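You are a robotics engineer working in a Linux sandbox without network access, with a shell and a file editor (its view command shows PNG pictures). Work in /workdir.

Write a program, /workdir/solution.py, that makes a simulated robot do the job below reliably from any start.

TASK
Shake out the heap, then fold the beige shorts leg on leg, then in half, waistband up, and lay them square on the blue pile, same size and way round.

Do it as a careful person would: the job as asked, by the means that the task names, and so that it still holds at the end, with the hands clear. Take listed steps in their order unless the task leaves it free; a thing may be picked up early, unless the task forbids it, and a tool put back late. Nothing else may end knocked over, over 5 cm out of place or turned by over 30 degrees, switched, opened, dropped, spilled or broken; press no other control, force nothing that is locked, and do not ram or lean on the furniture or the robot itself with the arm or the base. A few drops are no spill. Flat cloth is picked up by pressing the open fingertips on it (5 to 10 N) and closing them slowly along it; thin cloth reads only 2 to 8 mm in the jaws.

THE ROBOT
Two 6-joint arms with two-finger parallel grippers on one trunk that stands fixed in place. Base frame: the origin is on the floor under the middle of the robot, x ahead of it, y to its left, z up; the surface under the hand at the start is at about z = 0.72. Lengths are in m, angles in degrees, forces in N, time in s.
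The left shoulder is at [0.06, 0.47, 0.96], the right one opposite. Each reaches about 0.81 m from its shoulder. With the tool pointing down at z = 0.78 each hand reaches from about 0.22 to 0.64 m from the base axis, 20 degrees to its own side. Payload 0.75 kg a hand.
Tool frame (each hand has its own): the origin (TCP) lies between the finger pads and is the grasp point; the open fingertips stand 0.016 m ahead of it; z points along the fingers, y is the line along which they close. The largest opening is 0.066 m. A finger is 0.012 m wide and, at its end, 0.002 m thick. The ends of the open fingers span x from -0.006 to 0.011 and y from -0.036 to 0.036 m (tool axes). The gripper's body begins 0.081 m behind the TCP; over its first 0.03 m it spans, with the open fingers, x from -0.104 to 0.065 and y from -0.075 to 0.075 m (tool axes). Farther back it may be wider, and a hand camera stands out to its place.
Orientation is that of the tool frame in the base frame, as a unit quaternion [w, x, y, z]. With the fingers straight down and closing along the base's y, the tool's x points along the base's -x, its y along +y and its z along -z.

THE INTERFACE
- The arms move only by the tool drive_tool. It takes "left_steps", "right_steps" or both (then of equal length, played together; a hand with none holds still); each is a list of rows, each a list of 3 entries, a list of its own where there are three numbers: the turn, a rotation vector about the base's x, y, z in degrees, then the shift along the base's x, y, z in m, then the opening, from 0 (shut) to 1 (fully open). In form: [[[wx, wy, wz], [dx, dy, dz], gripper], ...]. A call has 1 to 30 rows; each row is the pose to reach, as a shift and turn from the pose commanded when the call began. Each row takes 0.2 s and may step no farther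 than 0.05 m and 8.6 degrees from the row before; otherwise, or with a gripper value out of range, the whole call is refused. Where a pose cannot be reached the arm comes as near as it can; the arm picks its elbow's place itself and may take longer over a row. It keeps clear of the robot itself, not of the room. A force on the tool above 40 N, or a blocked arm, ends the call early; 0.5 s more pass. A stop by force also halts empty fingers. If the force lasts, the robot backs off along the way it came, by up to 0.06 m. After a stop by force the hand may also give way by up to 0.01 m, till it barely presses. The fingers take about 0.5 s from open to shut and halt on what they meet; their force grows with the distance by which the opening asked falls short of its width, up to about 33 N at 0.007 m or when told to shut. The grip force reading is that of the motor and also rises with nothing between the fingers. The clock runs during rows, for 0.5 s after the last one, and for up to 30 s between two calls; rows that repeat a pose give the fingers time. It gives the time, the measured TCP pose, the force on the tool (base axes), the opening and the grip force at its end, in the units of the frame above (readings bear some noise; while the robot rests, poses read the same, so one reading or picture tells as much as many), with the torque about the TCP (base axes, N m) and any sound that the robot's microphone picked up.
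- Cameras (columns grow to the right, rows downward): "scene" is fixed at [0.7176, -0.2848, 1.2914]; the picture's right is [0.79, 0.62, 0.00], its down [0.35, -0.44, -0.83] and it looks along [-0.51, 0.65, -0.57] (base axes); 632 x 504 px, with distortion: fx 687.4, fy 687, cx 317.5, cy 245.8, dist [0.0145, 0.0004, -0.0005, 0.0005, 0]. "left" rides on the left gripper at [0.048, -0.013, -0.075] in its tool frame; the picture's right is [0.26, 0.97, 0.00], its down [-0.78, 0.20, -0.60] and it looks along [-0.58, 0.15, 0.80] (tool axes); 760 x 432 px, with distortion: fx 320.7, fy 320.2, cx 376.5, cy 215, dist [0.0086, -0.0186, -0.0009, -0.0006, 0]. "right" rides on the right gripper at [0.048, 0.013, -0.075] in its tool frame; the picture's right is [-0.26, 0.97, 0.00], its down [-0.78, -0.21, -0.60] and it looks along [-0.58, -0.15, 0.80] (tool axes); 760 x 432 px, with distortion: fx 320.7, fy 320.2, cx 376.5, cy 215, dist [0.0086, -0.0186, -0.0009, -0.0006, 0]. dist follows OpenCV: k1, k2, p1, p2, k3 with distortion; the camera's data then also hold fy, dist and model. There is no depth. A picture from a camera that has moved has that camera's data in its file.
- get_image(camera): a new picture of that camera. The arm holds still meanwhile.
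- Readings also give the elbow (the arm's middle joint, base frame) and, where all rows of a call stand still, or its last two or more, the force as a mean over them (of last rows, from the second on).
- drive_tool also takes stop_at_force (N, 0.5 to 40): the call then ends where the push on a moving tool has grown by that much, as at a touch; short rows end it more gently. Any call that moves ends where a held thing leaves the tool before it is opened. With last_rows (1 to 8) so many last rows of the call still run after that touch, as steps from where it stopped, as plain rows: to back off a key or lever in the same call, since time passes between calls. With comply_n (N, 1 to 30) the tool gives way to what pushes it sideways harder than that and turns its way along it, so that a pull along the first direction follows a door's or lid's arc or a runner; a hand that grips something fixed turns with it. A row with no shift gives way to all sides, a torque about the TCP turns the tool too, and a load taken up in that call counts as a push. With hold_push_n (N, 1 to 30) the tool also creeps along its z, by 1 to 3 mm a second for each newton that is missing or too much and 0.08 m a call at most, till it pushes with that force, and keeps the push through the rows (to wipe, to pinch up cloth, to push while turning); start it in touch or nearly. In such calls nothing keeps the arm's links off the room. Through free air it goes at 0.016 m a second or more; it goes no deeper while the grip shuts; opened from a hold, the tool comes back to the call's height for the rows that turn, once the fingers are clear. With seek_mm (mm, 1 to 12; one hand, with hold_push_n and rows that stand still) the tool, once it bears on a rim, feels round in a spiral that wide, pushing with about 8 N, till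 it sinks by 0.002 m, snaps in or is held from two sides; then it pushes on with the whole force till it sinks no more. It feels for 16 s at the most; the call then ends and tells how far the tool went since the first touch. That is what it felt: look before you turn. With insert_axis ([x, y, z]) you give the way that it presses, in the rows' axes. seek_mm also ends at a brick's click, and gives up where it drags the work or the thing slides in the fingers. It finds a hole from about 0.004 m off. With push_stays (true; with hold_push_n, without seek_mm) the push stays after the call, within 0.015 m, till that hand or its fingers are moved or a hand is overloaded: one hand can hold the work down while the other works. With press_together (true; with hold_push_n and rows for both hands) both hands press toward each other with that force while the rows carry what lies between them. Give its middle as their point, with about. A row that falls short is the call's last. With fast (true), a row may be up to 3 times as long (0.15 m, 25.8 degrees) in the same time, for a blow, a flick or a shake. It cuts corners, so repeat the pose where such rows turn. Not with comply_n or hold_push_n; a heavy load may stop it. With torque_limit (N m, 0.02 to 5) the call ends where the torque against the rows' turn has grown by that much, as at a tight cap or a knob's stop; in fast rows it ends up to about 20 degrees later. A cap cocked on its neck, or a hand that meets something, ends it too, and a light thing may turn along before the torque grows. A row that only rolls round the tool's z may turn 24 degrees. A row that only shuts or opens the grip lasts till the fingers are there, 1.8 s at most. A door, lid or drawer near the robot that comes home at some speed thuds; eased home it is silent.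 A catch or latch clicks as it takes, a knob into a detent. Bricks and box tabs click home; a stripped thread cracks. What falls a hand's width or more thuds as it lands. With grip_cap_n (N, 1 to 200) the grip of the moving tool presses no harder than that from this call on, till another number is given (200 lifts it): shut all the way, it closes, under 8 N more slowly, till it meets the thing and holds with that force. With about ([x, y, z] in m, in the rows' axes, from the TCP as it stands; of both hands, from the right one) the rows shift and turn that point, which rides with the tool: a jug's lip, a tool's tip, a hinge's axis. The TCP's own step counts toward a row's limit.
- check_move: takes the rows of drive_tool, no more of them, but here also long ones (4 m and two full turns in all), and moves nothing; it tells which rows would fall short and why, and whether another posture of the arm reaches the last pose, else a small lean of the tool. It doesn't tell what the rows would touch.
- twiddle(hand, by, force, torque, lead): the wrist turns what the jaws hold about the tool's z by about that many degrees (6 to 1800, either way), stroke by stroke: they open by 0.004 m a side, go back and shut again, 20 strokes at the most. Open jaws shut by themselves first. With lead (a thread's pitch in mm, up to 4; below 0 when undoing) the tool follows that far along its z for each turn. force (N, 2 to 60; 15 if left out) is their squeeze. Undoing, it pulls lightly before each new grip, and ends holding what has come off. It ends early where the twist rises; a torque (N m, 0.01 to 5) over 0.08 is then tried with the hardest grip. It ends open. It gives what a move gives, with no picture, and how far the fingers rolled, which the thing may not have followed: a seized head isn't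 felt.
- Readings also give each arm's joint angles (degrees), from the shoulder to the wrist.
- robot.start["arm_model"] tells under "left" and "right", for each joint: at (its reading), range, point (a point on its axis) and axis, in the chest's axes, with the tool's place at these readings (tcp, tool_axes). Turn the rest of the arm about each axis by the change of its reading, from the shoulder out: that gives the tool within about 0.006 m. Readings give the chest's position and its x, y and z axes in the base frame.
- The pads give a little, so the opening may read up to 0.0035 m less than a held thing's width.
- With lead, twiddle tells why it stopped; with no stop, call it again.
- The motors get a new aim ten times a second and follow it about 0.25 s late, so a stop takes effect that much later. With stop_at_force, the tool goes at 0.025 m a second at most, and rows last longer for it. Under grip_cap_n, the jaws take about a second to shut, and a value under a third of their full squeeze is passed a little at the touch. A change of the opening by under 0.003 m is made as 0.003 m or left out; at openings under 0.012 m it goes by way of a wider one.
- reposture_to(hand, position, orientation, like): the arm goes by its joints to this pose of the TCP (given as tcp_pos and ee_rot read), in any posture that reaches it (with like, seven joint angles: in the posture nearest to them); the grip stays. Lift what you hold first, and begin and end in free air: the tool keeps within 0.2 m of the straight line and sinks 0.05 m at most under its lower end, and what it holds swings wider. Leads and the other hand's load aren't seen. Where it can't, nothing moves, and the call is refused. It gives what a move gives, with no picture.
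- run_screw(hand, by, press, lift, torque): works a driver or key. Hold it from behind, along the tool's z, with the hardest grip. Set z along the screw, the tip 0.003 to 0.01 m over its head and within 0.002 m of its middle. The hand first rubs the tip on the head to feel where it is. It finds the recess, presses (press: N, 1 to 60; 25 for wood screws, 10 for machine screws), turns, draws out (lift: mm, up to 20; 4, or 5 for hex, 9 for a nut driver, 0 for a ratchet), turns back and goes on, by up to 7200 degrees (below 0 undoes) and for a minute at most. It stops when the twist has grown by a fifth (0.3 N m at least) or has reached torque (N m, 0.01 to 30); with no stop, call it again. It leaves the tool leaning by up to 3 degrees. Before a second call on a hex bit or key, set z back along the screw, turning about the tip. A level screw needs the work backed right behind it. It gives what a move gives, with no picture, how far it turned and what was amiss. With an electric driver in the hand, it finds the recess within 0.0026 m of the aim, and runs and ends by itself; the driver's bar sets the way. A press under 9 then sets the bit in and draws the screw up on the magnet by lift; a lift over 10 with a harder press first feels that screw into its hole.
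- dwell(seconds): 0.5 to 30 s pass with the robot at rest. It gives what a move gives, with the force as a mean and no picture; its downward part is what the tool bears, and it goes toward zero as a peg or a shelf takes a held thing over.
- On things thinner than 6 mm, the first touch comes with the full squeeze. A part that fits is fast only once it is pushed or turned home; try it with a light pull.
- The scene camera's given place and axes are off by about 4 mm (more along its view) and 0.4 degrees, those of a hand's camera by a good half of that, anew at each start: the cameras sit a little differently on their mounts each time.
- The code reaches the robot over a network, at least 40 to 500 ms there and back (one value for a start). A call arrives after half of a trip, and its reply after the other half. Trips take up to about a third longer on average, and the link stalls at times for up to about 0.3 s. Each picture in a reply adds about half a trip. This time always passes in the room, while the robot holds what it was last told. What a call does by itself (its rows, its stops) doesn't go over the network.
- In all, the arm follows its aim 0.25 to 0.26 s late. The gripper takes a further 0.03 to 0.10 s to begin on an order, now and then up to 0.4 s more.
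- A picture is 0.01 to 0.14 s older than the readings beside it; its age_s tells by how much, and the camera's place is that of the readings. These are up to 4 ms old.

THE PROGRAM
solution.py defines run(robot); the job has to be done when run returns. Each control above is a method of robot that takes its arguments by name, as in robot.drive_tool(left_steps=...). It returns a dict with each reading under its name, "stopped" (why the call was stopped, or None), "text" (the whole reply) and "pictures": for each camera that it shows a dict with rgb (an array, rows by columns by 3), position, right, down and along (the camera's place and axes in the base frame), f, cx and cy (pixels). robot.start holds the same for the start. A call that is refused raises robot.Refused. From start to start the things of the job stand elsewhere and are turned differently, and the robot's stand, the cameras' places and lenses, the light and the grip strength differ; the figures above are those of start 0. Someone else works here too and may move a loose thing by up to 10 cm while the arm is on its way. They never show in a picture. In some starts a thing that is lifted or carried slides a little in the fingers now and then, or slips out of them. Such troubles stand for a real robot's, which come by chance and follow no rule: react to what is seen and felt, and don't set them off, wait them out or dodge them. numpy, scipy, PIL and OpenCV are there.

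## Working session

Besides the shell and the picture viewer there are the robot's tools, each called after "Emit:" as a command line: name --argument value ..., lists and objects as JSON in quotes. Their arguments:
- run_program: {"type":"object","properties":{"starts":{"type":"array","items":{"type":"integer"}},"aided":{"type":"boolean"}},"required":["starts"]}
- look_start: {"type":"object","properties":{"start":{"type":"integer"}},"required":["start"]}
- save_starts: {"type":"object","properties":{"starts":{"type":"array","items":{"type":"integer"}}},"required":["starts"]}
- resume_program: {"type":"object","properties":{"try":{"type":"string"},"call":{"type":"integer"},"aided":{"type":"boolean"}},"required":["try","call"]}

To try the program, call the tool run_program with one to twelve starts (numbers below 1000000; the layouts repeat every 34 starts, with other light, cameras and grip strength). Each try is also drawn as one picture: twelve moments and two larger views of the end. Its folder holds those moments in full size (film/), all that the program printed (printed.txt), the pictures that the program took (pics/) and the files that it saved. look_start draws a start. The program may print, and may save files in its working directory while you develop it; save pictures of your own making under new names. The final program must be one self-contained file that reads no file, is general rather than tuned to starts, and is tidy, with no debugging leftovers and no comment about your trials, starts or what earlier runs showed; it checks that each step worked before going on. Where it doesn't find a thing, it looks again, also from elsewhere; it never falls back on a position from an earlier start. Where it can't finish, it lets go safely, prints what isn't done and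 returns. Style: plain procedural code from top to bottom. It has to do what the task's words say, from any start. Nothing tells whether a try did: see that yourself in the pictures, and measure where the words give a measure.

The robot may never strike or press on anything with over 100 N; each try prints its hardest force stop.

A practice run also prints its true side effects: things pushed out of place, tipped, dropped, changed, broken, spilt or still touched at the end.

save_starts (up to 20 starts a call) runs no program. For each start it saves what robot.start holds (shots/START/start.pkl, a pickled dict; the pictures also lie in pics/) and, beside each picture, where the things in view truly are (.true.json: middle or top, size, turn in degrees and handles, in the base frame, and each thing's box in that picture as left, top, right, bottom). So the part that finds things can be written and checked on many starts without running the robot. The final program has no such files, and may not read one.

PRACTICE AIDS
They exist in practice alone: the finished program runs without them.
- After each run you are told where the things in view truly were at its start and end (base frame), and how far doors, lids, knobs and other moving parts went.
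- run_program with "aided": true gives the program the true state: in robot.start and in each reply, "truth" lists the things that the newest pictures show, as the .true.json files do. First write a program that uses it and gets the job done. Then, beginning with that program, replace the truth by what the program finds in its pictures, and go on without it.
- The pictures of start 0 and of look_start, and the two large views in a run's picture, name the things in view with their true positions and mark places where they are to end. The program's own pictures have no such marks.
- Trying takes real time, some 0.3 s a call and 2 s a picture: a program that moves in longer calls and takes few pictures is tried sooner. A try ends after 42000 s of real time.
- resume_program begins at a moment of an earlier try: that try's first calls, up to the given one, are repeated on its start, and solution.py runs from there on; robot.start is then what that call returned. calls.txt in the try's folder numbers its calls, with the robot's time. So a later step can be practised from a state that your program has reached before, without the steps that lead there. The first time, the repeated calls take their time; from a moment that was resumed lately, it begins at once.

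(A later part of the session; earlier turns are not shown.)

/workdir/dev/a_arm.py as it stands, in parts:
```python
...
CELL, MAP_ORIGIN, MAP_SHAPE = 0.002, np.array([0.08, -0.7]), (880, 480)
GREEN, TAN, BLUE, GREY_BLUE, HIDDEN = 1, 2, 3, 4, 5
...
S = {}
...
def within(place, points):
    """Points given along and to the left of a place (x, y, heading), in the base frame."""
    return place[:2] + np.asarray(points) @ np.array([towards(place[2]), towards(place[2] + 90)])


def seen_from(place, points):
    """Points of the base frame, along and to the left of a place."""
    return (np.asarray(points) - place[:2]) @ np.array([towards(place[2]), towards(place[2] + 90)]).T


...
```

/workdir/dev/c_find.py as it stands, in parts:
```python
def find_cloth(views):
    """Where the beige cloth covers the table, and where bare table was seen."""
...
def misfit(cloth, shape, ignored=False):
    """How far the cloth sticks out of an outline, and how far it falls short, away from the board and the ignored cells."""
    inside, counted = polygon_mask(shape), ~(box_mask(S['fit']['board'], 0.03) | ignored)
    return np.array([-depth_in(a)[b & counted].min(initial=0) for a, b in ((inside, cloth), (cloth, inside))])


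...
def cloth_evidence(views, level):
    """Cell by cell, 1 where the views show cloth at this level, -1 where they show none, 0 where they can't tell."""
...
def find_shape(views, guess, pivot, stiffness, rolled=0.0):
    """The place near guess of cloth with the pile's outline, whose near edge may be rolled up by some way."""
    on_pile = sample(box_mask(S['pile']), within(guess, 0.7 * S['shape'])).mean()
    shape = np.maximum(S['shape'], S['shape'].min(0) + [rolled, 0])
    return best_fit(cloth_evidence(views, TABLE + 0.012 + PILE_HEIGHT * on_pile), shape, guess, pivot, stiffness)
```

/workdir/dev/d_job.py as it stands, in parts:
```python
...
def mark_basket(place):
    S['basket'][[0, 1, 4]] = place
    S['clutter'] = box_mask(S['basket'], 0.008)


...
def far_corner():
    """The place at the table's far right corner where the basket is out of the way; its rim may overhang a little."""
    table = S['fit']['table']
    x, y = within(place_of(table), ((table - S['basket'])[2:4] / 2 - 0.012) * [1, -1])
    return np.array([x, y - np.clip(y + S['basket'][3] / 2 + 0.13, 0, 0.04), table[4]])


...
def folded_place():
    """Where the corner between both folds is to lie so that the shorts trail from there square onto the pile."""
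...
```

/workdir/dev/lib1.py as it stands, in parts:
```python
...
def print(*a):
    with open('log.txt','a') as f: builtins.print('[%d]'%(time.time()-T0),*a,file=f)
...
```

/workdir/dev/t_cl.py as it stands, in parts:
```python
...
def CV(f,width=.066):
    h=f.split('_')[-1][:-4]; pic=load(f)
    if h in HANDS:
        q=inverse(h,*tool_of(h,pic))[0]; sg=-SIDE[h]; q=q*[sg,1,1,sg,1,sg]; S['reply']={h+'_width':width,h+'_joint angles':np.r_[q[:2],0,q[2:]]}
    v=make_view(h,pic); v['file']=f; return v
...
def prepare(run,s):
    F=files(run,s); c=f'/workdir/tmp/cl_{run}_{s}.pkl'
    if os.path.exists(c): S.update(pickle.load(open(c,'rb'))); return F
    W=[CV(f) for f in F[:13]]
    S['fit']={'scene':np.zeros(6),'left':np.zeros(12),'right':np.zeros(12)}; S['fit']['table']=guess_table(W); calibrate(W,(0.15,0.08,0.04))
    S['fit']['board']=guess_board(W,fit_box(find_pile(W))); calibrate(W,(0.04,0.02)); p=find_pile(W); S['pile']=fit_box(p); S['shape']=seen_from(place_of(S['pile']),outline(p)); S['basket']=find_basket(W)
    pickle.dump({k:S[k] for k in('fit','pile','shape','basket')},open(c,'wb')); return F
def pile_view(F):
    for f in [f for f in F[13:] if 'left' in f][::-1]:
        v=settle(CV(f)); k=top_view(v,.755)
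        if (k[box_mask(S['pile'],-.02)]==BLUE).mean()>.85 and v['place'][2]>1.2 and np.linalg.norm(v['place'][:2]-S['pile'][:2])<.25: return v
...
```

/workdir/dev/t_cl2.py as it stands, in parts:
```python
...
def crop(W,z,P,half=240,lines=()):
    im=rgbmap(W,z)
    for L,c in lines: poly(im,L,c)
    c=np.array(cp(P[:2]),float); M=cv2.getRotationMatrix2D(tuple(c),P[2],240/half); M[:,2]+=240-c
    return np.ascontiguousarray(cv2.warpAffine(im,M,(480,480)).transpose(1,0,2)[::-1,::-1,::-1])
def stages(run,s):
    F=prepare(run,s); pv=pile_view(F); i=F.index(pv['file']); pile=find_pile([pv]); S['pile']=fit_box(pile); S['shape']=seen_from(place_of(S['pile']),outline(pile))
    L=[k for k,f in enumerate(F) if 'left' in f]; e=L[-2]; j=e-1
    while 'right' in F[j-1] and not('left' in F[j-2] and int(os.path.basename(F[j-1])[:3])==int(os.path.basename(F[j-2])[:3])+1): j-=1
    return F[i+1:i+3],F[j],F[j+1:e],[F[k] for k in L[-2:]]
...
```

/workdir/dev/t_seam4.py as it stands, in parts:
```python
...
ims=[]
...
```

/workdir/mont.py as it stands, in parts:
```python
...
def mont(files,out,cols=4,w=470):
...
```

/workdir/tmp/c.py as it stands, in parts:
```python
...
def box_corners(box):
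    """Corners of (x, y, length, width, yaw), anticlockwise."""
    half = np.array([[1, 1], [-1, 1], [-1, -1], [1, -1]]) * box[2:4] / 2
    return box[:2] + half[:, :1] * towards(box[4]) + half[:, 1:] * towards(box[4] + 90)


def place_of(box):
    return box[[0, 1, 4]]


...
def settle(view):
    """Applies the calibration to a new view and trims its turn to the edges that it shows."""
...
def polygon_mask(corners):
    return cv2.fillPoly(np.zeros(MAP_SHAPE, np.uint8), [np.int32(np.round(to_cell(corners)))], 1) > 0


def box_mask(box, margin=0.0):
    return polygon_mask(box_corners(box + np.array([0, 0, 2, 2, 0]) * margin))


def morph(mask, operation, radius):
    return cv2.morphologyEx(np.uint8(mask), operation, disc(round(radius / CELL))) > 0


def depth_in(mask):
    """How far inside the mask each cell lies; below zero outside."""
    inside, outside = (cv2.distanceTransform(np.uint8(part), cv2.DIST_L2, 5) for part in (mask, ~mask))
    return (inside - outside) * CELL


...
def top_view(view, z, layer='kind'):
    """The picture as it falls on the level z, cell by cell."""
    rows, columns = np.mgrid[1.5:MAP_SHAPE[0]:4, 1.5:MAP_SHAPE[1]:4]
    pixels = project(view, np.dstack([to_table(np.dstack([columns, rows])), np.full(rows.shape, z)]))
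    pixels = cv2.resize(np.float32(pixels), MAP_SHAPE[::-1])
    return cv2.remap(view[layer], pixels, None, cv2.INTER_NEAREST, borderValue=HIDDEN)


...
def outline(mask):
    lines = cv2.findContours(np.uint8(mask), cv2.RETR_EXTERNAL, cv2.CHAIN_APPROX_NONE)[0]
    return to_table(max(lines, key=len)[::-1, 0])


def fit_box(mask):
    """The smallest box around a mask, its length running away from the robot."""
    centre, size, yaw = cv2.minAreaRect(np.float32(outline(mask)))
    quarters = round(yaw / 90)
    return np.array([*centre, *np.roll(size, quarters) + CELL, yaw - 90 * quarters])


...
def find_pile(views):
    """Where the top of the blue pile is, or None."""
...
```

Emit:
run_program --starts '[556,557,558,559,560,561,562,563,564,565,566,567]'

```text
start 556: the program ran to its end; ended at 272 s after 147 calls; force stops 0; side effects: none; picture: runs/052_start556/film.png
truly, at the start (base frame, m): beige shorts middle [0.449, 0.031, 0.753], its own corners (two of the hem, then the upper outer ends) [[0.403, 0.041, 0.721], [0.412, -0.089, 0.721], [0.517, -0.087, 0.726], [0.542, 0.061, 0.722]], the middle of its top edge [0.469, -0.045, 0.721], 18% lying open; folded blue shorts middle [0.403, 0.416, 0.752], turned -100.0 degrees; folded blue shorts middle [0.41, 0.422, 0.736], turned -103.0 degrees; pile board middle [0.408, 0.421, 0.724], turned -101.0 degrees
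truly, at the end (base frame, m): beige shorts middle [0.398, 0.447, 0.771], its own corners (two of the hem, then the upper outer ends) [[0.395, 0.261, 0.773], [0.432, 0.276, 0.772], [0.539, 0.378, 0.764], [0.532, 0.382, 0.794]], the middle of its top edge [0.571, 0.548, 0.779], 32% lying open; folded blue shorts middle [0.403, 0.417, 0.752], turned -100.0 degrees; folded blue shorts middle [0.41, 0.422, 0.736], turned -103.0 degrees; pile board middle [0.408, 0.421, 0.724], turned -101.0 degrees

start 557: the program ran to its end; ended at 274 s after 135 calls; force stops 0; side effects: none; picture: runs/052_start557/film.png
truly, at the start (base frame, m): beige shorts middle [0.511, 0.09, 0.753], its own corners (two of the hem, then the upper outer ends) [[0.557, 0.079, 0.721], [0.548, 0.209, 0.721], [0.443, 0.208, 0.726], [0.418, 0.059, 0.722]], the middle of its top edge [0.491, 0.165, 0.721], 18% lying open; work basket middle [0.63, -0.217, 0.765], turned -4.0 degrees; folded blue shorts middle [0.493, 0.538, 0.752], turned -90.0 degrees; folded blue shorts middle [0.498, 0.544, 0.736], turned -92.0 degrees; pile board middle [0.496, 0.543, 0.724], turned -91.0 degrees
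truly, at the end (base frame, m): beige shorts middle [0.496, 0.564, 0.77], its own corners (two of the hem, then the upper outer ends) [[0.539, 0.371, 0.761], [0.559, 0.376, 0.78], [0.648, 0.538, 0.753], [0.62, 0.525, 0.79]], the middle of its top edge [0.631, 0.711, 0.777], 32% lying open; folded blue shorts middle [0.492, 0.538, 0.752], turned -89.0 degrees; folded blue shorts middle [0.498, 0.544, 0.736], turned -92.0 degrees; pile board middle [0.496, 0.543, 0.724], turned -91.0 degrees

start 558: the program ran to its end; ended at 259 s after 143 calls; force stops 0; side effects: none; picture: runs/052_start558/film.png
truly, at the start (base frame, m): beige shorts middle [0.461, 0.089, 0.753], its own corners (two of the hem, then the upper outer ends) [[0.507, 0.079, 0.721], [0.498, 0.209, 0.721], [0.393, 0.207, 0.726], [0.368, 0.059, 0.722]], the middle of its top edge [0.441, 0.165, 0.721], 18% lying open; folded blue shorts middle [0.412, 0.513, 0.752], turned -83.0 degrees; folded blue shorts middle [0.416, 0.519, 0.736], turned -86.0 degrees
truly, at the end (base frame, m): beige shorts middle [0.406, 0.541, 0.771], its own corners (two of the hem, then the upper outer ends) [[0.482, 0.377, 0.762], [0.505, 0.386, 0.777], [0.553, 0.51, 0.778], [0.542, 0.522, 0.796]], the middle of its top edge [0.538, 0.683, 0.763], 30% lying open; folded blue shorts middle [0.411, 0.513, 0.752], turned -83.0 degrees; folded blue shorts middle [0.416, 0.52, 0.736], turned -86.0 degrees; pile board middle [0.415, 0.519, 0.724], turned -84.0 degrees

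start 559: the program ran to its end; ended at 249 s after 135 calls; force stops 0; side effects: none; picture: runs/052_start559/film.png
truly, at the start (base frame, m): beige shorts middle [0.461, 0.09, 0.753], its own corners (two of the hem, then the upper outer ends) [[0.507, 0.079, 0.721], [0.498, 0.209, 0.721], [0.393, 0.208, 0.726], [0.368, 0.059, 0.722]], the middle of its top edge [0.441, 0.165, 0.721], 18% lying open; folded blue shorts middle [0.458, 0.563, 0.752], turned -69.0 degrees; folded blue shorts middle [0.461, 0.571, 0.736], turned -72.0 degrees; pile board middle [0.459, 0.57, 0.724], turned -70.0 degrees; work basket middle [0.56, -0.238, 0.765], turned 9.0 degrees
truly, at the end (base frame, m): beige shorts middle [0.454, 0.582, 0.771], its own corners (two of the hem, then the upper outer ends) [[0.568, 0.435, 0.767], [0.583, 0.464, 0.765], [0.603, 0.584, 0.761], [0.589, 0.579, 0.795]], the middle of its top edge [0.54, 0.755, 0.773], 30% lying open; folded blue shorts middle [0.457, 0.564, 0.752], turned -69.0 degrees; folded blue shorts middle [0.46, 0.571, 0.736], turned -72.0 degrees; pile board middle [0.459, 0.57, 0.724], turned -70.0 degrees; work basket middle [0.558, -0.239, 0.765], turned 9.0 degrees

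start 560: the program ran to its end; ended at 291 s after 146 calls; force stops 0; side effects: none; picture: runs/052_start560/film.png
truly, at the start (base frame, m): beige shorts middle [0.511, 0.089, 0.753], its own corners (two of the hem, then the upper outer ends) [[0.557, 0.079, 0.721], [0.548, 0.209, 0.721], [0.443, 0.207, 0.726], [0.418, 0.059, 0.722]], the middle of its top edge [0.491, 0.165, 0.721], 18% lying open; folded blue shorts middle [0.488, 0.567, 0.752], turned -77.0 degrees; folded blue shorts middle [0.492, 0.575, 0.736], turned -79.0 degrees; pile board middle [0.491, 0.573, 0.724], turned -78.0 degrees; work basket middle [0.616, -0.272, 0.765], turned -1.0 degrees
truly, at the end (base frame, m): beige shorts middle [0.461, 0.571, 0.772], its own corners (two of the hem, then the upper outer ends) [[0.537, 0.407, 0.751], [0.593, 0.445, 0.76], [0.609, 0.544, 0.773], [0.593, 0.564, 0.792]], the middle of its top edge [0.582, 0.714, 0.763], 30% lying open; folded blue shorts middle [0.487, 0.568, 0.752], turned -77.0 degrees; folded blue shorts middle [0.492, 0.575, 0.736], turned -79.0 degrees; pile board middle [0.491, 0.574, 0.724], turned -78.0 degrees

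start 561: the program ran to its end; ended at 291 s after 135 calls; force stops 0; side effects: none; picture: runs/052_start561/film.png
truly, at the start (base frame, m): beige shorts middle [0.461, -0.061, 0.753], its own corners (two of the hem, then the upper outer ends) [[0.507, -0.071, 0.721], [0.498, 0.059, 0.721], [0.393, 0.057, 0.726], [0.368, -0.091, 0.722]], the middle of its top edge [0.441, 0.015, 0.721], 18% lying open; folded blue shorts middle [0.387, 0.389, 0.752], turned -101.0 degrees; pile board middle [0.392, 0.394, 0.724], turned -102.0 degrees; folded blue shorts middle [0.393, 0.394, 0.736], turned -103.0 degrees; work basket middle [0.663, -0.387, 0.765], turned 24.0 degrees
truly, at the end (base frame, m): beige shorts middle [0.385, 0.418, 0.771], its own corners (two of the hem, then the upper outer ends) [[0.397, 0.242, 0.767], [0.465, 0.266, 0.768], [0.517, 0.339, 0.767], [0.517, 0.349, 0.797]], the middle of its top edge [0.557, 0.511, 0.778], 32% lying open; folded blue shorts middle [0.386, 0.39, 0.752], turned -101.0 degrees; pile board middle [0.391, 0.394, 0.724], turned -102.0 degrees
Not done: the shorts lie on the pile, but they may not be folded neatly.

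start 562: the program ran to its end; ended at 246 s after 136 calls; force stops 0; side effects: none; picture: runs/052_start562/film.png
truly, at the start (base frame, m): beige shorts middle [0.461, 0.039, 0.753], its own corners (two of the hem, then the upper outer ends) [[0.507, 0.029, 0.721], [0.498, 0.159, 0.721], [0.393, 0.157, 0.726], [0.368, 0.009, 0.722]], the middle of its top edge [0.441, 0.115, 0.721], 18% lying open
truly, at the end (base frame, m): beige shorts middle [0.461, 0.532, 0.771], its own corners (two of the hem, then the upper outer ends) [[0.495, 0.341, 0.764], [0.546, 0.353, 0.771], [0.613, 0.51, 0.777], [0.596, 0.53, 0.796]], the middle of its top edge [0.585, 0.689, 0.761], 32% lying open; folded blue shorts middle [0.461, 0.508, 0.752], turned -84.0 degrees; folded blue shorts middle [0.466, 0.514, 0.736], turned -86.0 degrees; pile board middle [0.465, 0.513, 0.724], turned -85.0 degrees; work basket middle [0.593, -0.276, 0.765], turned 27.0 degrees

start 563: the program ran to its end; ended at 337 s after 157 calls; force stops 0; side effects: none; picture: runs/052_start563/film.png
truly, at the start (base frame, m): beige shorts middle [0.449, 0.131, 0.753], its own corners (two of the hem, then the upper outer ends) [[0.403, 0.141, 0.721], [0.412, 0.011, 0.721], [0.517, 0.013, 0.726], [0.542, 0.161, 0.722]], the middle of its top edge [0.469, 0.055, 0.721], 18% lying open; folded blue shorts middle [0.441, 0.588, 0.752], turned -103.0 degrees; pile board middle [0.446, 0.592, 0.724], turned -104.0 degrees; folded blue shorts middle [0.448, 0.592, 0.736], turned -106.0 degrees; work basket middle [0.641, -0.252, 0.765], turned 10.0 degrees
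truly, at the end (base frame, m): beige shorts middle [0.448, 0.618, 0.77], its own corners (two of the hem, then the upper outer ends) [[0.449, 0.444, 0.761], [0.493, 0.441, 0.771], [0.6, 0.547, 0.755], [0.575, 0.554, 0.788]], the middle of its top edge [0.622, 0.717, 0.767], 32% lying open; folded blue shorts middle [0.44, 0.589, 0.752], turned -103.0 degrees; folded blue shorts middle [0.448, 0.593, 0.736], turned -106.0 degrees; pile board middle [0.446, 0.592, 0.724], turned -104.0 degrees

start 564: the program ran to its end; ended at 300 s after 143 calls; force stops 0; side effects: none; picture: runs/052_start564/film.png
truly, at the start (base frame, m): beige shorts middle [0.449, 0.181, 0.753], its own corners (two of the hem, then the upper outer ends) [[0.403, 0.191, 0.721], [0.412, 0.061, 0.721], [0.517, 0.063, 0.726], [0.542, 0.211, 0.722]], the middle of its top edge [0.469, 0.105, 0.721], 18% lying open; folded blue shorts middle [0.433, 0.578, 0.752], turned -85.0 degrees; pile board middle [0.436, 0.584, 0.724], turned -87.0 degrees; folded blue shorts middle [0.438, 0.585, 0.736], turned -88.0 degrees; work basket middle [0.646, -0.186, 0.765], turned 12.0 degrees
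truly, at the end (base frame, m): beige shorts middle [0.43, 0.599, 0.77], its own corners (two of the hem, then the upper outer ends) [[0.479, 0.413, 0.764], [0.502, 0.458, 0.775], [0.587, 0.569, 0.764], [0.573, 0.574, 0.789]], the middle of its top edge [0.57, 0.751, 0.768], 31% lying open; folded blue shorts middle [0.432, 0.579, 0.752], turned -85.0 degrees; folded blue shorts middle [0.437, 0.585, 0.736], turned -88.0 degrees; pile board middle [0.436, 0.584, 0.724], turned -87.0 degrees

start 565: the program ran to its end; ended at 339 s after 183 calls; force stops 0; side effects: none; picture: runs/052_start565/film.png
truly, at the start (base frame, m): beige shorts middle [0.399, 0.181, 0.753], its own corners (two of the hem, then the upper outer ends) [[0.353, 0.191, 0.721], [0.362, 0.062, 0.721], [0.467, 0.063, 0.726], [0.492, 0.211, 0.722]], the middle of its top edge [0.419, 0.105, 0.721], 18% lying open; work basket middle [0.529, -0.188, 0.765], turned 8.0 degrees; folded blue shorts middle [0.408, 0.644, 0.752], turned -92.0 degrees; folded blue shorts middle [0.414, 0.649, 0.736], turned -95.0 degrees; pile board middle [0.412, 0.649, 0.724], turned -94.0 degrees
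truly, at the end (base frame, m): beige shorts middle [0.405, 0.674, 0.771], its own corners (two of the hem, then the upper outer ends) [[0.456, 0.497, 0.769], [0.481, 0.512, 0.767], [0.543, 0.611, 0.767], [0.54, 0.629, 0.795]], the middle of its top edge [0.559, 0.782, 0.761], 30% lying open; folded blue shorts middle [0.408, 0.644, 0.752], turned -92.0 degrees; folded blue shorts middle [0.414, 0.65, 0.736], turned -95.0 degrees; pile board middle [0.412, 0.649, 0.724], turned -94.0 degrees; work basket middle [0.535, -0.196, 0.765], turned 6.0 degrees

start 566: the program ran to its end; ended at 285 s after 138 calls; force stops 0; side effects: none; picture: runs/052_start566/film.png
truly, at the start (base frame, m): beige shorts middle [0.461, -0.061, 0.753], its own corners (two of the hem, then the upper outer ends) [[0.507, -0.071, 0.721], [0.498, 0.059, 0.721], [0.393, 0.057, 0.726], [0.368, -0.091, 0.722]], the middle of its top edge [0.441, 0.015, 0.721], 18% lying open; work basket middle [0.595, -0.396, 0.765], turned -7.0 degrees; folded blue shorts middle [0.437, 0.405, 0.752], turned -76.0 degrees
truly, at the end (base frame, m): beige shorts middle [0.433, 0.429, 0.77], its own corners (two of the hem, then the upper outer ends) [[0.519, 0.259, 0.764], [0.554, 0.292, 0.755], [0.586, 0.42, 0.767], [0.572, 0.43, 0.797]], the middle of its top edge [0.54, 0.59, 0.763], 32% lying open; folded blue shorts middle [0.437, 0.405, 0.752], turned -76.0 degrees; folded blue shorts middle [0.441, 0.412, 0.736], turned -79.0 degrees; pile board middle [0.44, 0.411, 0.724], turned -78.0 degrees; work basket middle [0.592, -0.393, 0.765], turned -8.0 degrees

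start 567: the program ran to its end; ended at 338 s after 170 calls; force stops 0; side effects: none; picture: runs/052_start567/film.png
truly, at the start (base frame, m): beige shorts middle [0.461, 0.089, 0.753], its own corners (two of the hem, then the upper outer ends) [[0.507, 0.079, 0.721], [0.498, 0.209, 0.721], [0.393, 0.207, 0.726], [0.368, 0.059, 0.722]], the middle of its top edge [0.441, 0.165, 0.721], 18% lying open; folded blue shorts middle [0.461, 0.523, 0.752], turned -77.0 degrees
truly, at the end (base frame, m): beige shorts middle [0.461, 0.545, 0.771], its own corners (two of the hem, then the upper outer ends) [[0.559, 0.385, 0.77], [0.59, 0.431, 0.736], [0.599, 0.523, 0.779], [0.595, 0.536, 0.798]], the middle of its top edge [0.567, 0.701, 0.768], 31% lying open; folded blue shorts middle [0.46, 0.523, 0.752], turned -77.0 degrees; pile board middle [0.464, 0.529, 0.724], turned -78.0 degrees
Not done: the shorts lie on the pile, but they may not be folded neatly.
```

```bash
cd /workdir/dev; cat > t_cl7.py <<'EOF'
"""t_cl7.py RUN starts cols w : end states with the pile's outline (red) and its box +-25 mm (white)"""
from t_cl2 import *
run=int(sys.argv[1]); ims=[]
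starts=sorted(int(d.split('start')[1]) for d in glob.glob(f'/workdir/runs/{run:03d}_start*')) if sys.argv[2]=='all' else map(int,sys.argv[2].split(','))
for s in starts:
    F=prepare(run,s); pv=pile_view(F); E=[settle(CV(f)) for f in [f for f in F if 'left' in f][-2:]]
    pile=find_pile([pv]) if pv is not None else None
    if pile is not None: S['pile']=fit_box(pile); S['shape']=seen_from(place_of(S['pile']),outline(pile))
    P=place_of(S['pile']); im=crop(E,.772,P,200); k=480/200/2/1e-3*1e-3*1000
    to=lambda q:np.int32(np.round(240-np.asarray(q)[:,::-1]*k))
    cv2.polylines(im,[to(S['shape'])],True,(0,0,255),1)
    for m in(.025,-.025):
        h=S['pile'][2:4]/2+m; cv2.polylines(im,[to(np.array([[1,1],[1,-1],[-1,-1],[-1,1]])*h)],True,(255,255,255),1)
    print(s,S['pile'][2:4].round(3),'' if pv is not None else 'no pile view'); ims.append(lab(im,str(s)))
mont(ims,'/workdir/tmp/a.png',int(sys.argv[3]),int(sys.argv[4]))
EOF
python3 t_cl7.py 052 all 4 480 | tr '\n' ' '
```

```text
556 [0.28 0.31]  557 [0.28 0.31]  558 [0.28 0.31]  559 [0.28 0.31]  560 [0.28 0.31]  561 [0.28 0.31]  562 [0.28 0.31]  563 [0.29 0.31]  564 [0.28 0.31]  565 [0.28 0.31]  566 [0.28 0.31]  567 [0.28 0.31]  
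```

View /workdir/tmp/a.png

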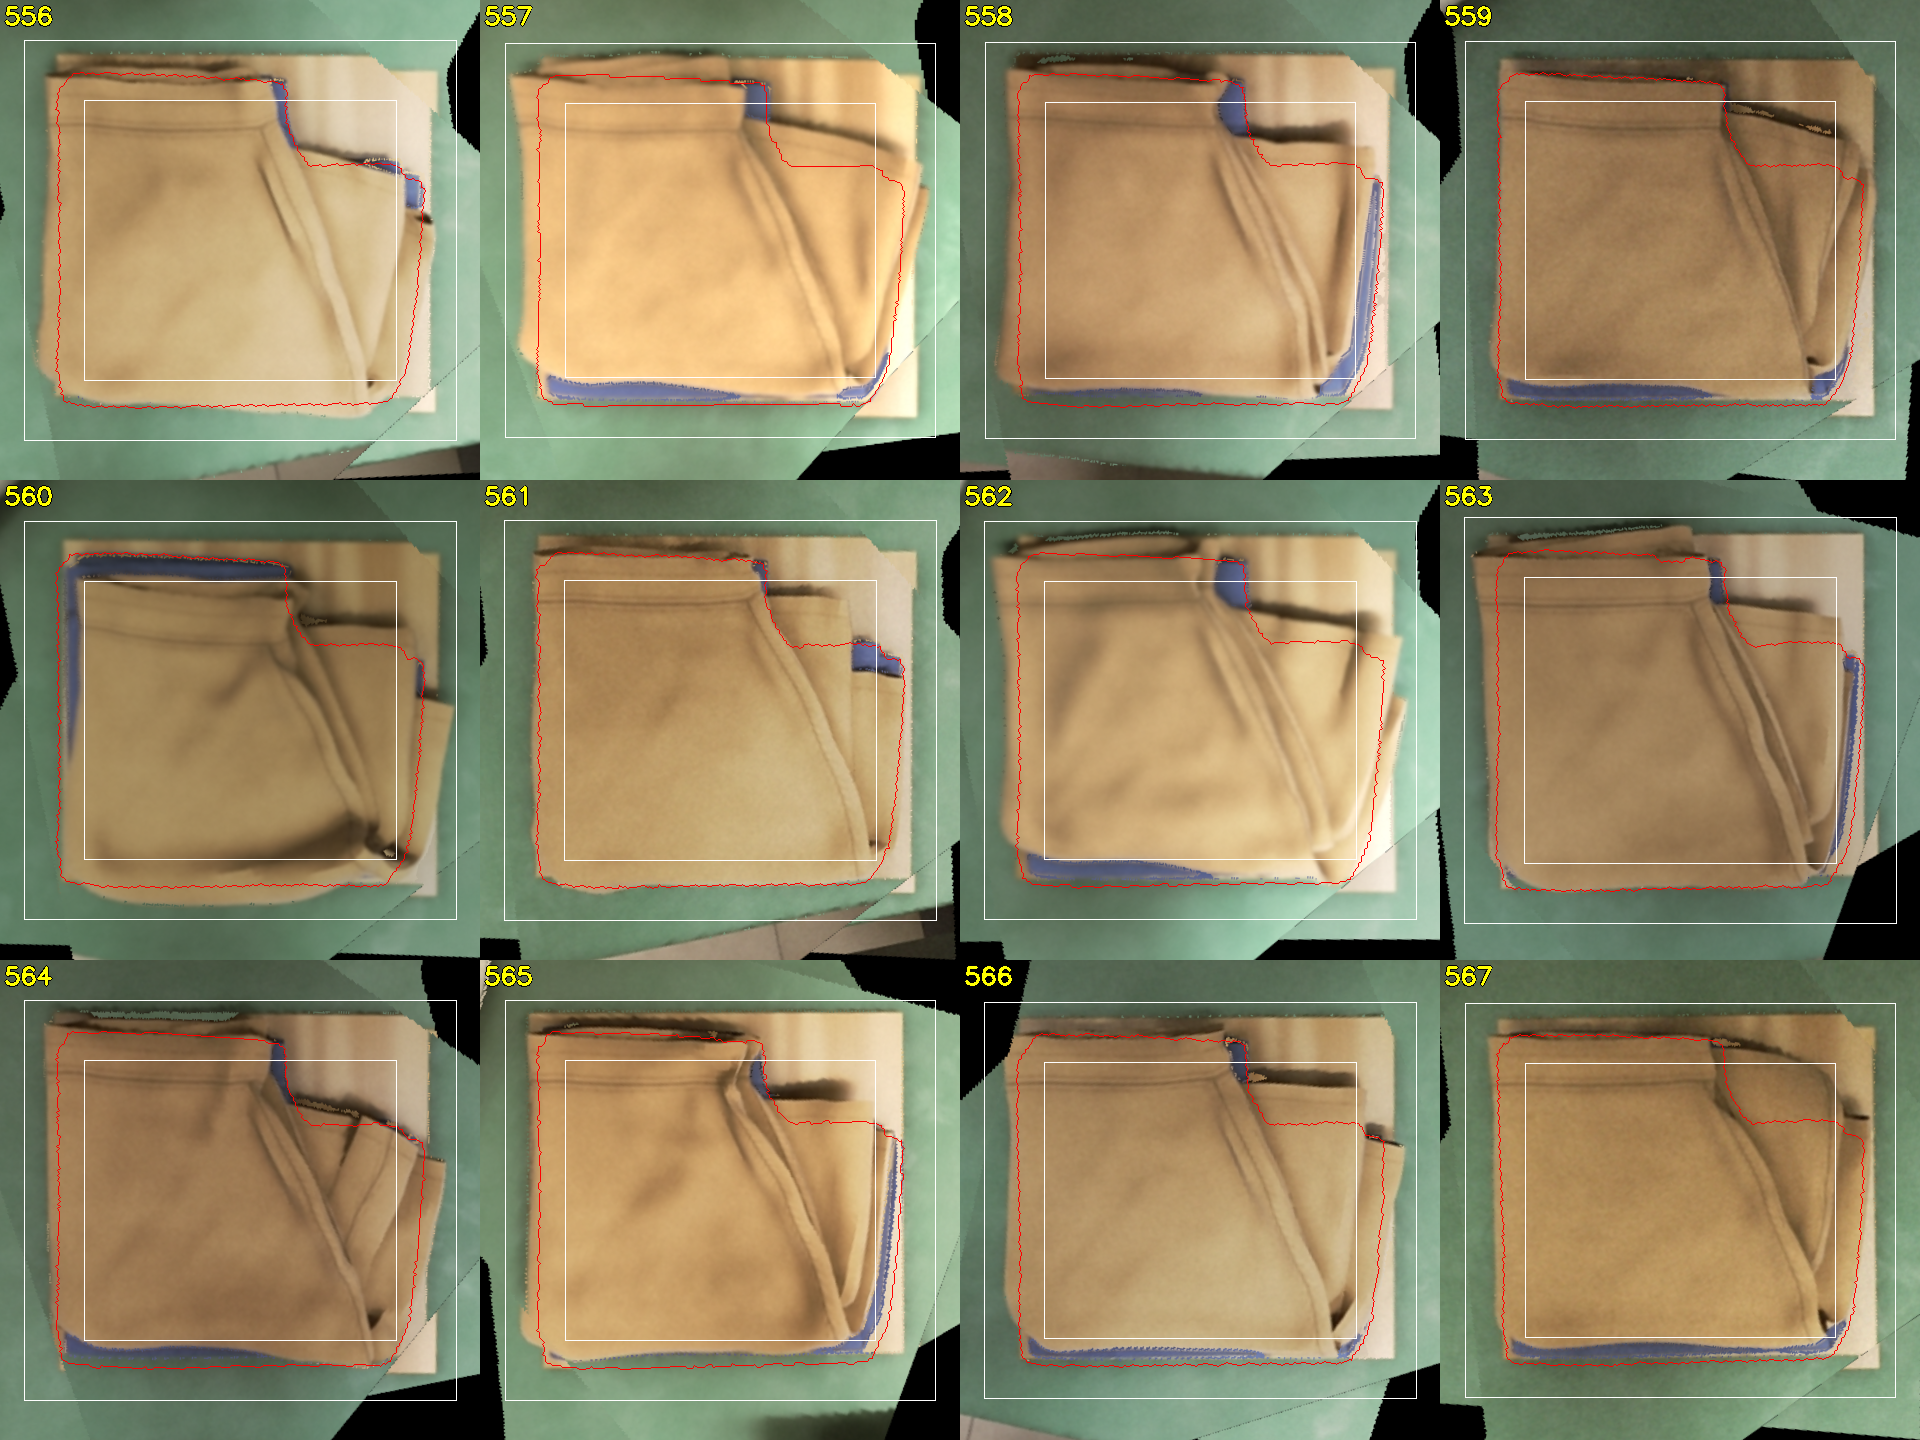

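```bash
cd /workdir/dev; python3 t_cl2.py 052 560,557,562,561,567 320
```

```text
(no output)
```

View /workdir/tmp/a.png

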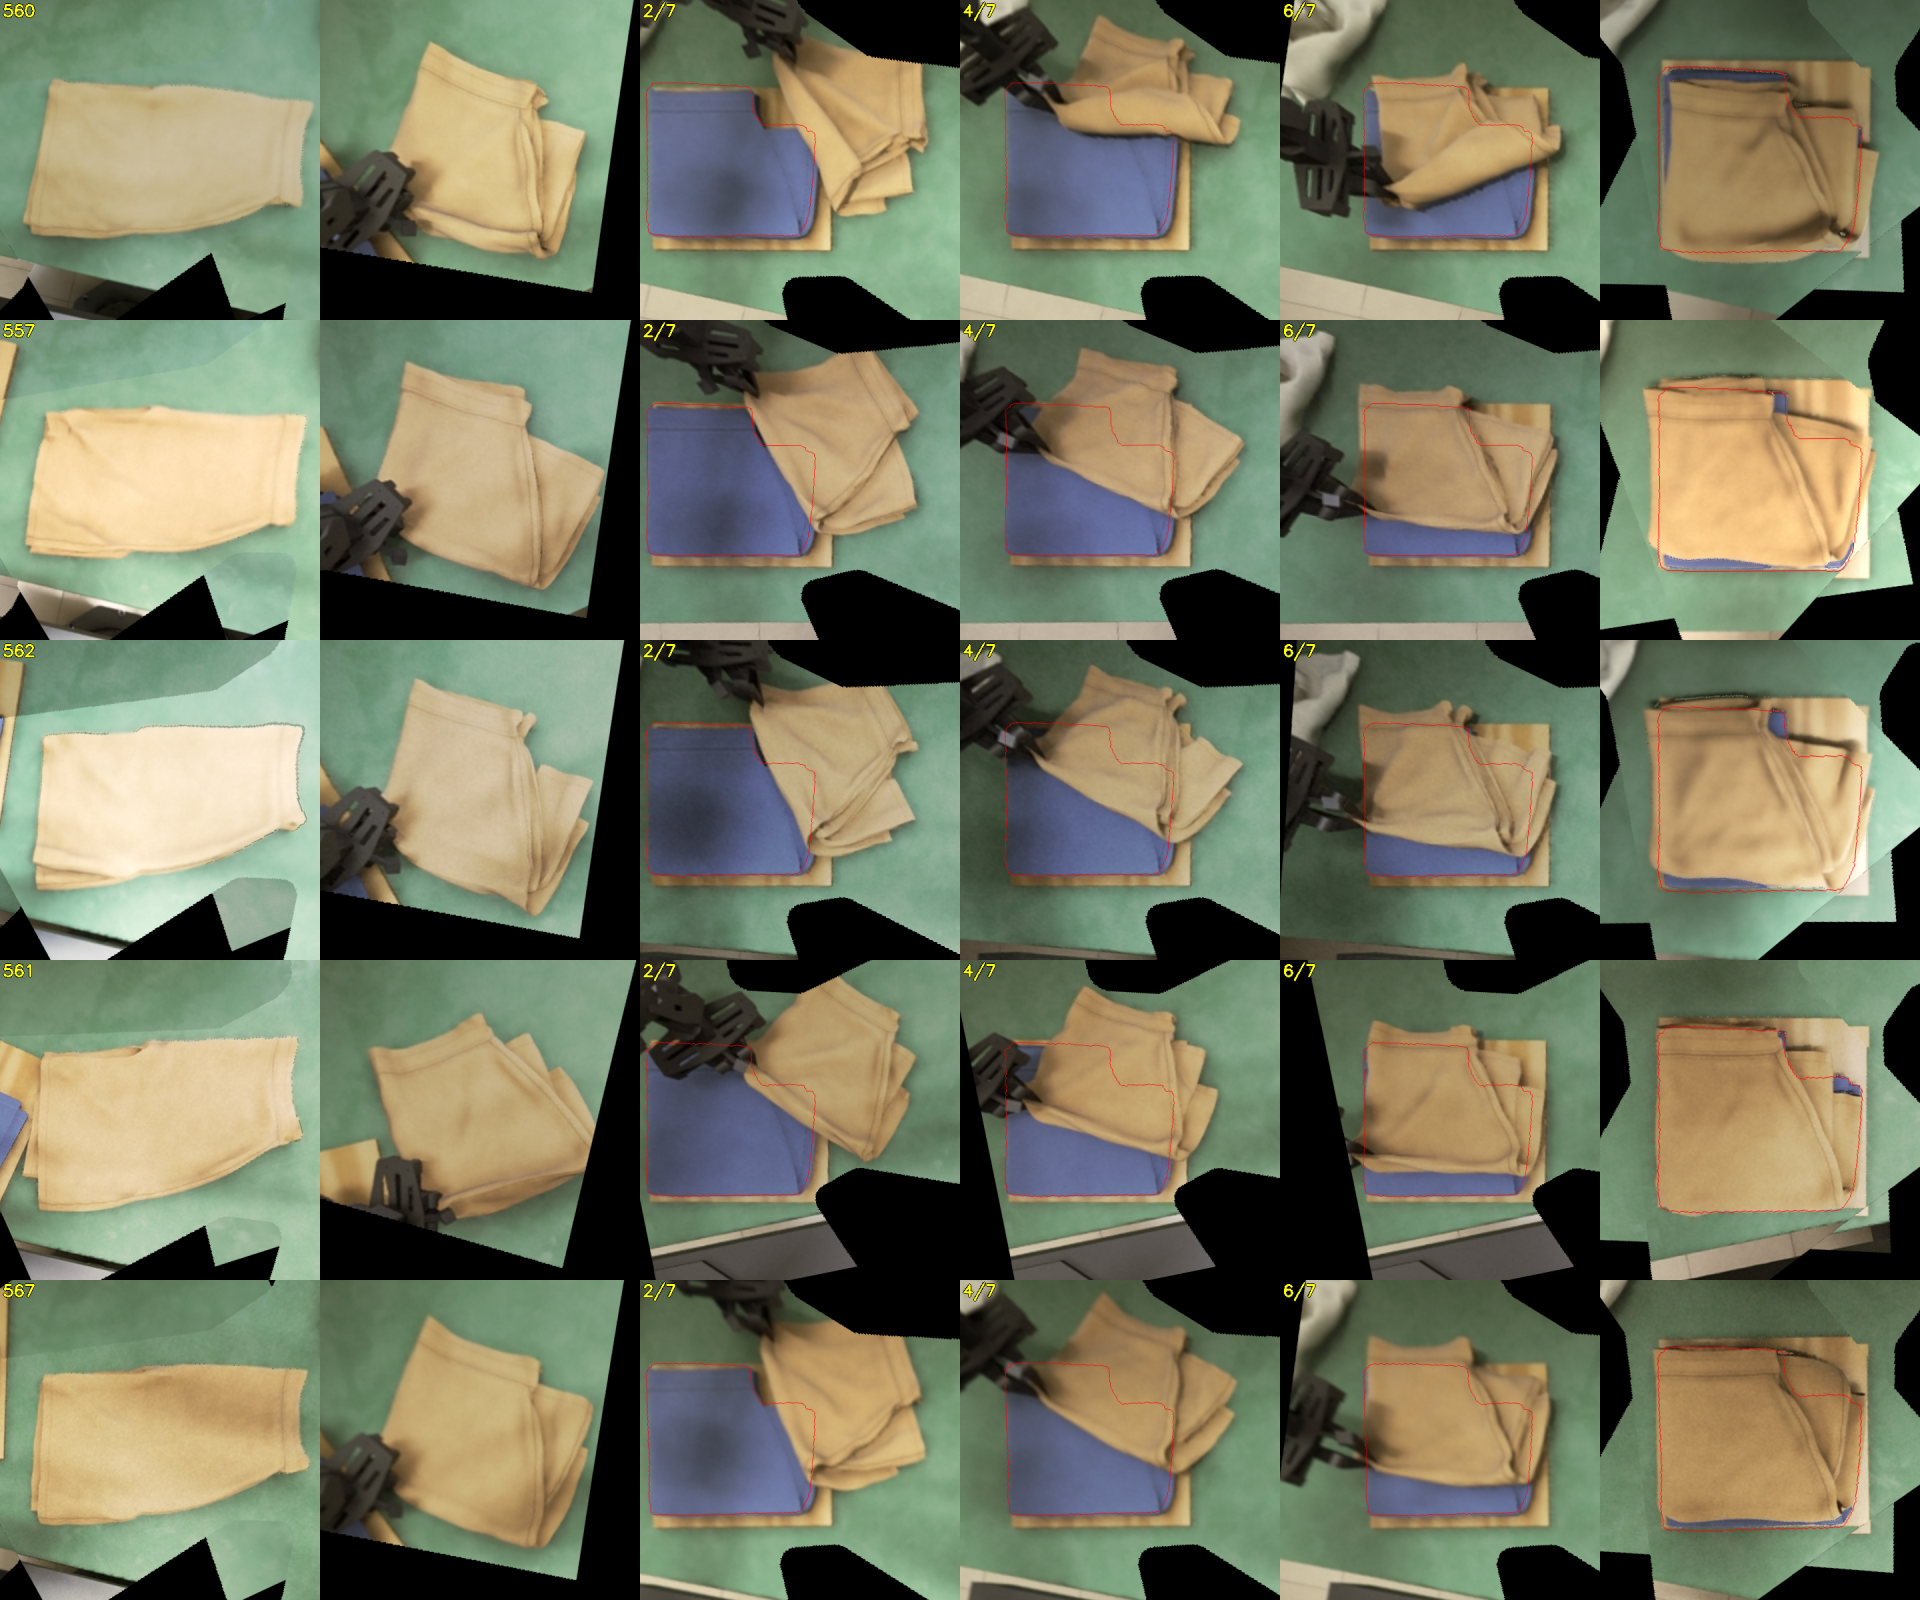

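```bash
cd /workdir/dev; for f in a_arm b_see c_find d_job; do cp $f.py ${f}_052.py; done; cat > t_cl8.py <<'EOF'
from t_cl6 import *
for run in map(int,sys.argv[1].split(',')):
  for s in sorted(int(d.split('start')[1]) for d in glob.glob(f'/workdir/runs/{run:03d}_start*')):
    D_,fo,T,E=stages(run,s); S['clutter']=np.zeros(MAP_SHAPE,bool)
    if S['basket'] is not None: mark_basket(far_corner())
    corner=folded_place(); hand=np.r_[within(corner,(0,-.035)),corner[2]]
    guess=np.r_[within(hand,S['pile'][2:4]*[.5,-.5]-[.03,-.04]),corner[2]]; behind=box_mask(np.r_[within(hand,(0,.1)),.28,.4,corner[2]])
    W=[settle(CV(fo))]; cloth,place=find_cloth(W)[0],find_shape(W,guess,hand[:2],1)
    hull=cv2.convexHull(np.float32(S['shape']))[:,0]
    a=misfit(cloth,within(place,S['shape']),behind); b=misfit(cloth,within(place,hull),behind); c=misfit(cloth,box_corners(np.r_[place[:2],S['pile'][2:4],place[2]]),behind)
    V_=[settle(CV(f)) for f in E]; seen=cloth_evidence(V_,.775); P=place_of(S['pile'])
    beyond=-depth_in(box_mask(S['pile'])); beige=morph((seen>0)&(beyond<.1)&box_mask(S['fit']['table'],-.04),cv2.MORPH_OPEN,.006)
    blue=morph(np.all([top_view(v,.755)==BLUE for v in V_],0),cv2.MORPH_OPEN,.004); blue2=morph(seen<0,cv2.MORPH_OPEN,.004); dep=depth_in(polygon_mask(within(P,S['shape'])))
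    pl=find_shape(V_,P,P[:2],.3); miss=np.abs(seen_from(P,within(pl,S['shape']))-S['shape']).max()
    print(s,'folded out shape/hull/box %2.0f %2.0f %2.0f short %2.0f | end beyond %3.0f blue %2.0f %2.0f miss %2.0f'%tuple(1000*np.array([a[0],b[0],c[0],a[1],beyond[beige].max(initial=-.099),dep[blue].max(initial=0),dep[blue2].max(initial=0),miss])),(seen_from(P,pl[:2])*1000).round(),round(pl[2]-P[2]),flush=True)
EOF
python3 t_cl8.py 051 > /workdir/tmp/o1 & python3 t_cl8.py 052 > /workdir/tmp/o2; wait; cat /workdir/tmp/o1 /workdir/tmp/o2; grep -h '] folded' /workdir/runs/0{47,49,50}_*/log.txt | sed 's/.*\] \[/[/' | tr '\n' ' '
```

```text
544 folded out shape/hull/box 26  8  2 short 21 | end beyond  -2 blue  0  4 miss  7 [ 1. -4.] 1
545 folded out shape/hull/box 18 18 11 short 11 | end beyond  -8 blue  0  8 miss  2 [ 2. -2.] 0
546 folded out shape/hull/box 17 16  2 short 18 | end beyond  -2 blue 22 30 miss 16 [ 5. -3.] 4
547 folded out shape/hull/box 10 10  6 short 10 | end beyond 100 blue 15 16 miss  9 [-4.  1.] 2
548 folded out shape/hull/box 14 13 10 short  8 | end beyond  12 blue 15 15 miss  8 [-2. -2.] 2
549 folded out shape/hull/box  6  6  3 short 65 | end beyond   6 blue 38 44 miss  6 [ 1. -4.] 1
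550 folded out shape/hull/box  9  9  2 short 11 | end beyond  15 blue 20 26 miss 23 [-15.  -2.] 3
551 folded out shape/hull/box 20 12  3 short 26 | end beyond  10 blue 22 25 miss 11 [-9. -2.] -1
552 folded out shape/hull/box 25 14  7 short 22 | end beyond   2 blue 16 18 miss  0 [0. 0.] 0
553 folded out shape/hull/box 22 20 -0 short 18 | end beyond  14 blue  0 16 miss  5 [-5. -3.] 0
554 folded out shape/hull/box 24 17  8 short 14 | end beyond   2 blue  0 12 miss  2 [ 0. -2.] 0
555 folded out shape/hull/box 11  6  2 short 19 | end beyond  -6 blue  0 16 miss  7 [ 4. -2.] 1
556 folded out shape/hull/box 16 15  6 short 16 | end beyond  12 blue 12 14 miss  2 [-0.  2.] 0
557 folded out shape/hull/box 21 21 18 short  8 | end beyond  20 blue 18 22 miss 20 [12.  6.] 3
558 folded out shape/hull/box 10  8  2 short 14 | end beyond  16 blue 22 23 miss  9 [9. 9.] 0
559 folded out shape/hull/box 21  4  2 short 13 | end beyond -10 blue 13 20 miss 11 [ 9. -5.] 1
560 folded out shape/hull/box 16  6 -0 short 27 | end beyond  -8 blue  0 19 miss 16 [ -7. -11.] 2
561 folded out shape/hull/box 46 20 14 short 24 | end beyond   2 blue 20 22 miss  6 [ 3. -4.] 1
562 folded out shape/hull/box 15 15  7 short 10 | end beyond  17 blue 24 24 miss 16 [10.  3.] 2
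563 folded out shape/hull/box 36 34 34 short 78 | end beyond  16 blue  0 12 miss 12 [2. 7.] 2
564 folded out shape/hull/box 13 13  4 short 26 | end beyond  -8 blue  0 22 miss 10 [10. -3.] 0
565 folded out shape/hull/box 14  6 -0 short 22 | end beyond 100 blue 12 20 miss 10 [8. 4.] 1
566 folded out shape/hull/box 16 16  4 short 18 | end beyond -10 blue  0 19 miss 15 [10. -2.] 2
567 folded out shape/hull/box 44 31  2 short 12 | end beyond -10 blue  0 18 miss 15 [ 9. -4.] 2
[0.02199999988079071, 0.012000000104308128] [0.02199999988079071, 0.019999999552965164] [0.027000000700354576, 0.014999999664723873] [0.029999999329447746, 0.017000000923871994] [0.026000000536441803, 0.04500000178813934] [0.023000000044703484, 0.01600000075995922] [0.020999999716877937, 0.019999999552965164] [0.014000000432133675, 0.012000000104308128] [0.027000000700354576, 0.019999999552965164] [0.023000000044703484, 0.017999999225139618] [0.019999999552965164, 0.03400000184774399] [0.02199999988079071, 0.013000000268220901] [0.023000000044703484, 0.012000000104308128] [0.024000000208616257, 0.02800000086426735] [0.013000000268220901, 0.03200000151991844] [0.019999999552965164, 0.009999999776482582] [0.014000000432133675, 0.017000000923871994] [0.02800000086426735, 0.013000000268220901] [0.01600000075995922, 0.026000000536441803] [0.014000000432133675, 0.010999999940395355] [0.023000000044703484, 0.017000000923871994] [0.01600000075995922, 0.01600000075995922] [0.009999999776482582, 0.017000000923871994] [0.01600000075995922, 0.007000000216066837] [0.009999999776482582, 0.029999999329447746] [0.012000000104308128, 0.017999999225139618] [0.04500000178813934, 0.010999999940395355] [0.019999999552965164, 0.023000000044703484] [0.03999999910593033, 0.03500000014901161] [0.012000000104308128, 0.019999999552965164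] [0.01899999938905239, 0.019999999552965164] [0.029999999329447746, 0.02199999988079071] [0.019999999552965164, 0.013000000268220901] [0.02800000086426735, 0.01899999938905239] [0.01899999938905239, 0.02500000037252903] [0.08699999749660492, 0.00800000037997961] [0.023000000044703484, 0.024000000208616257] 
```

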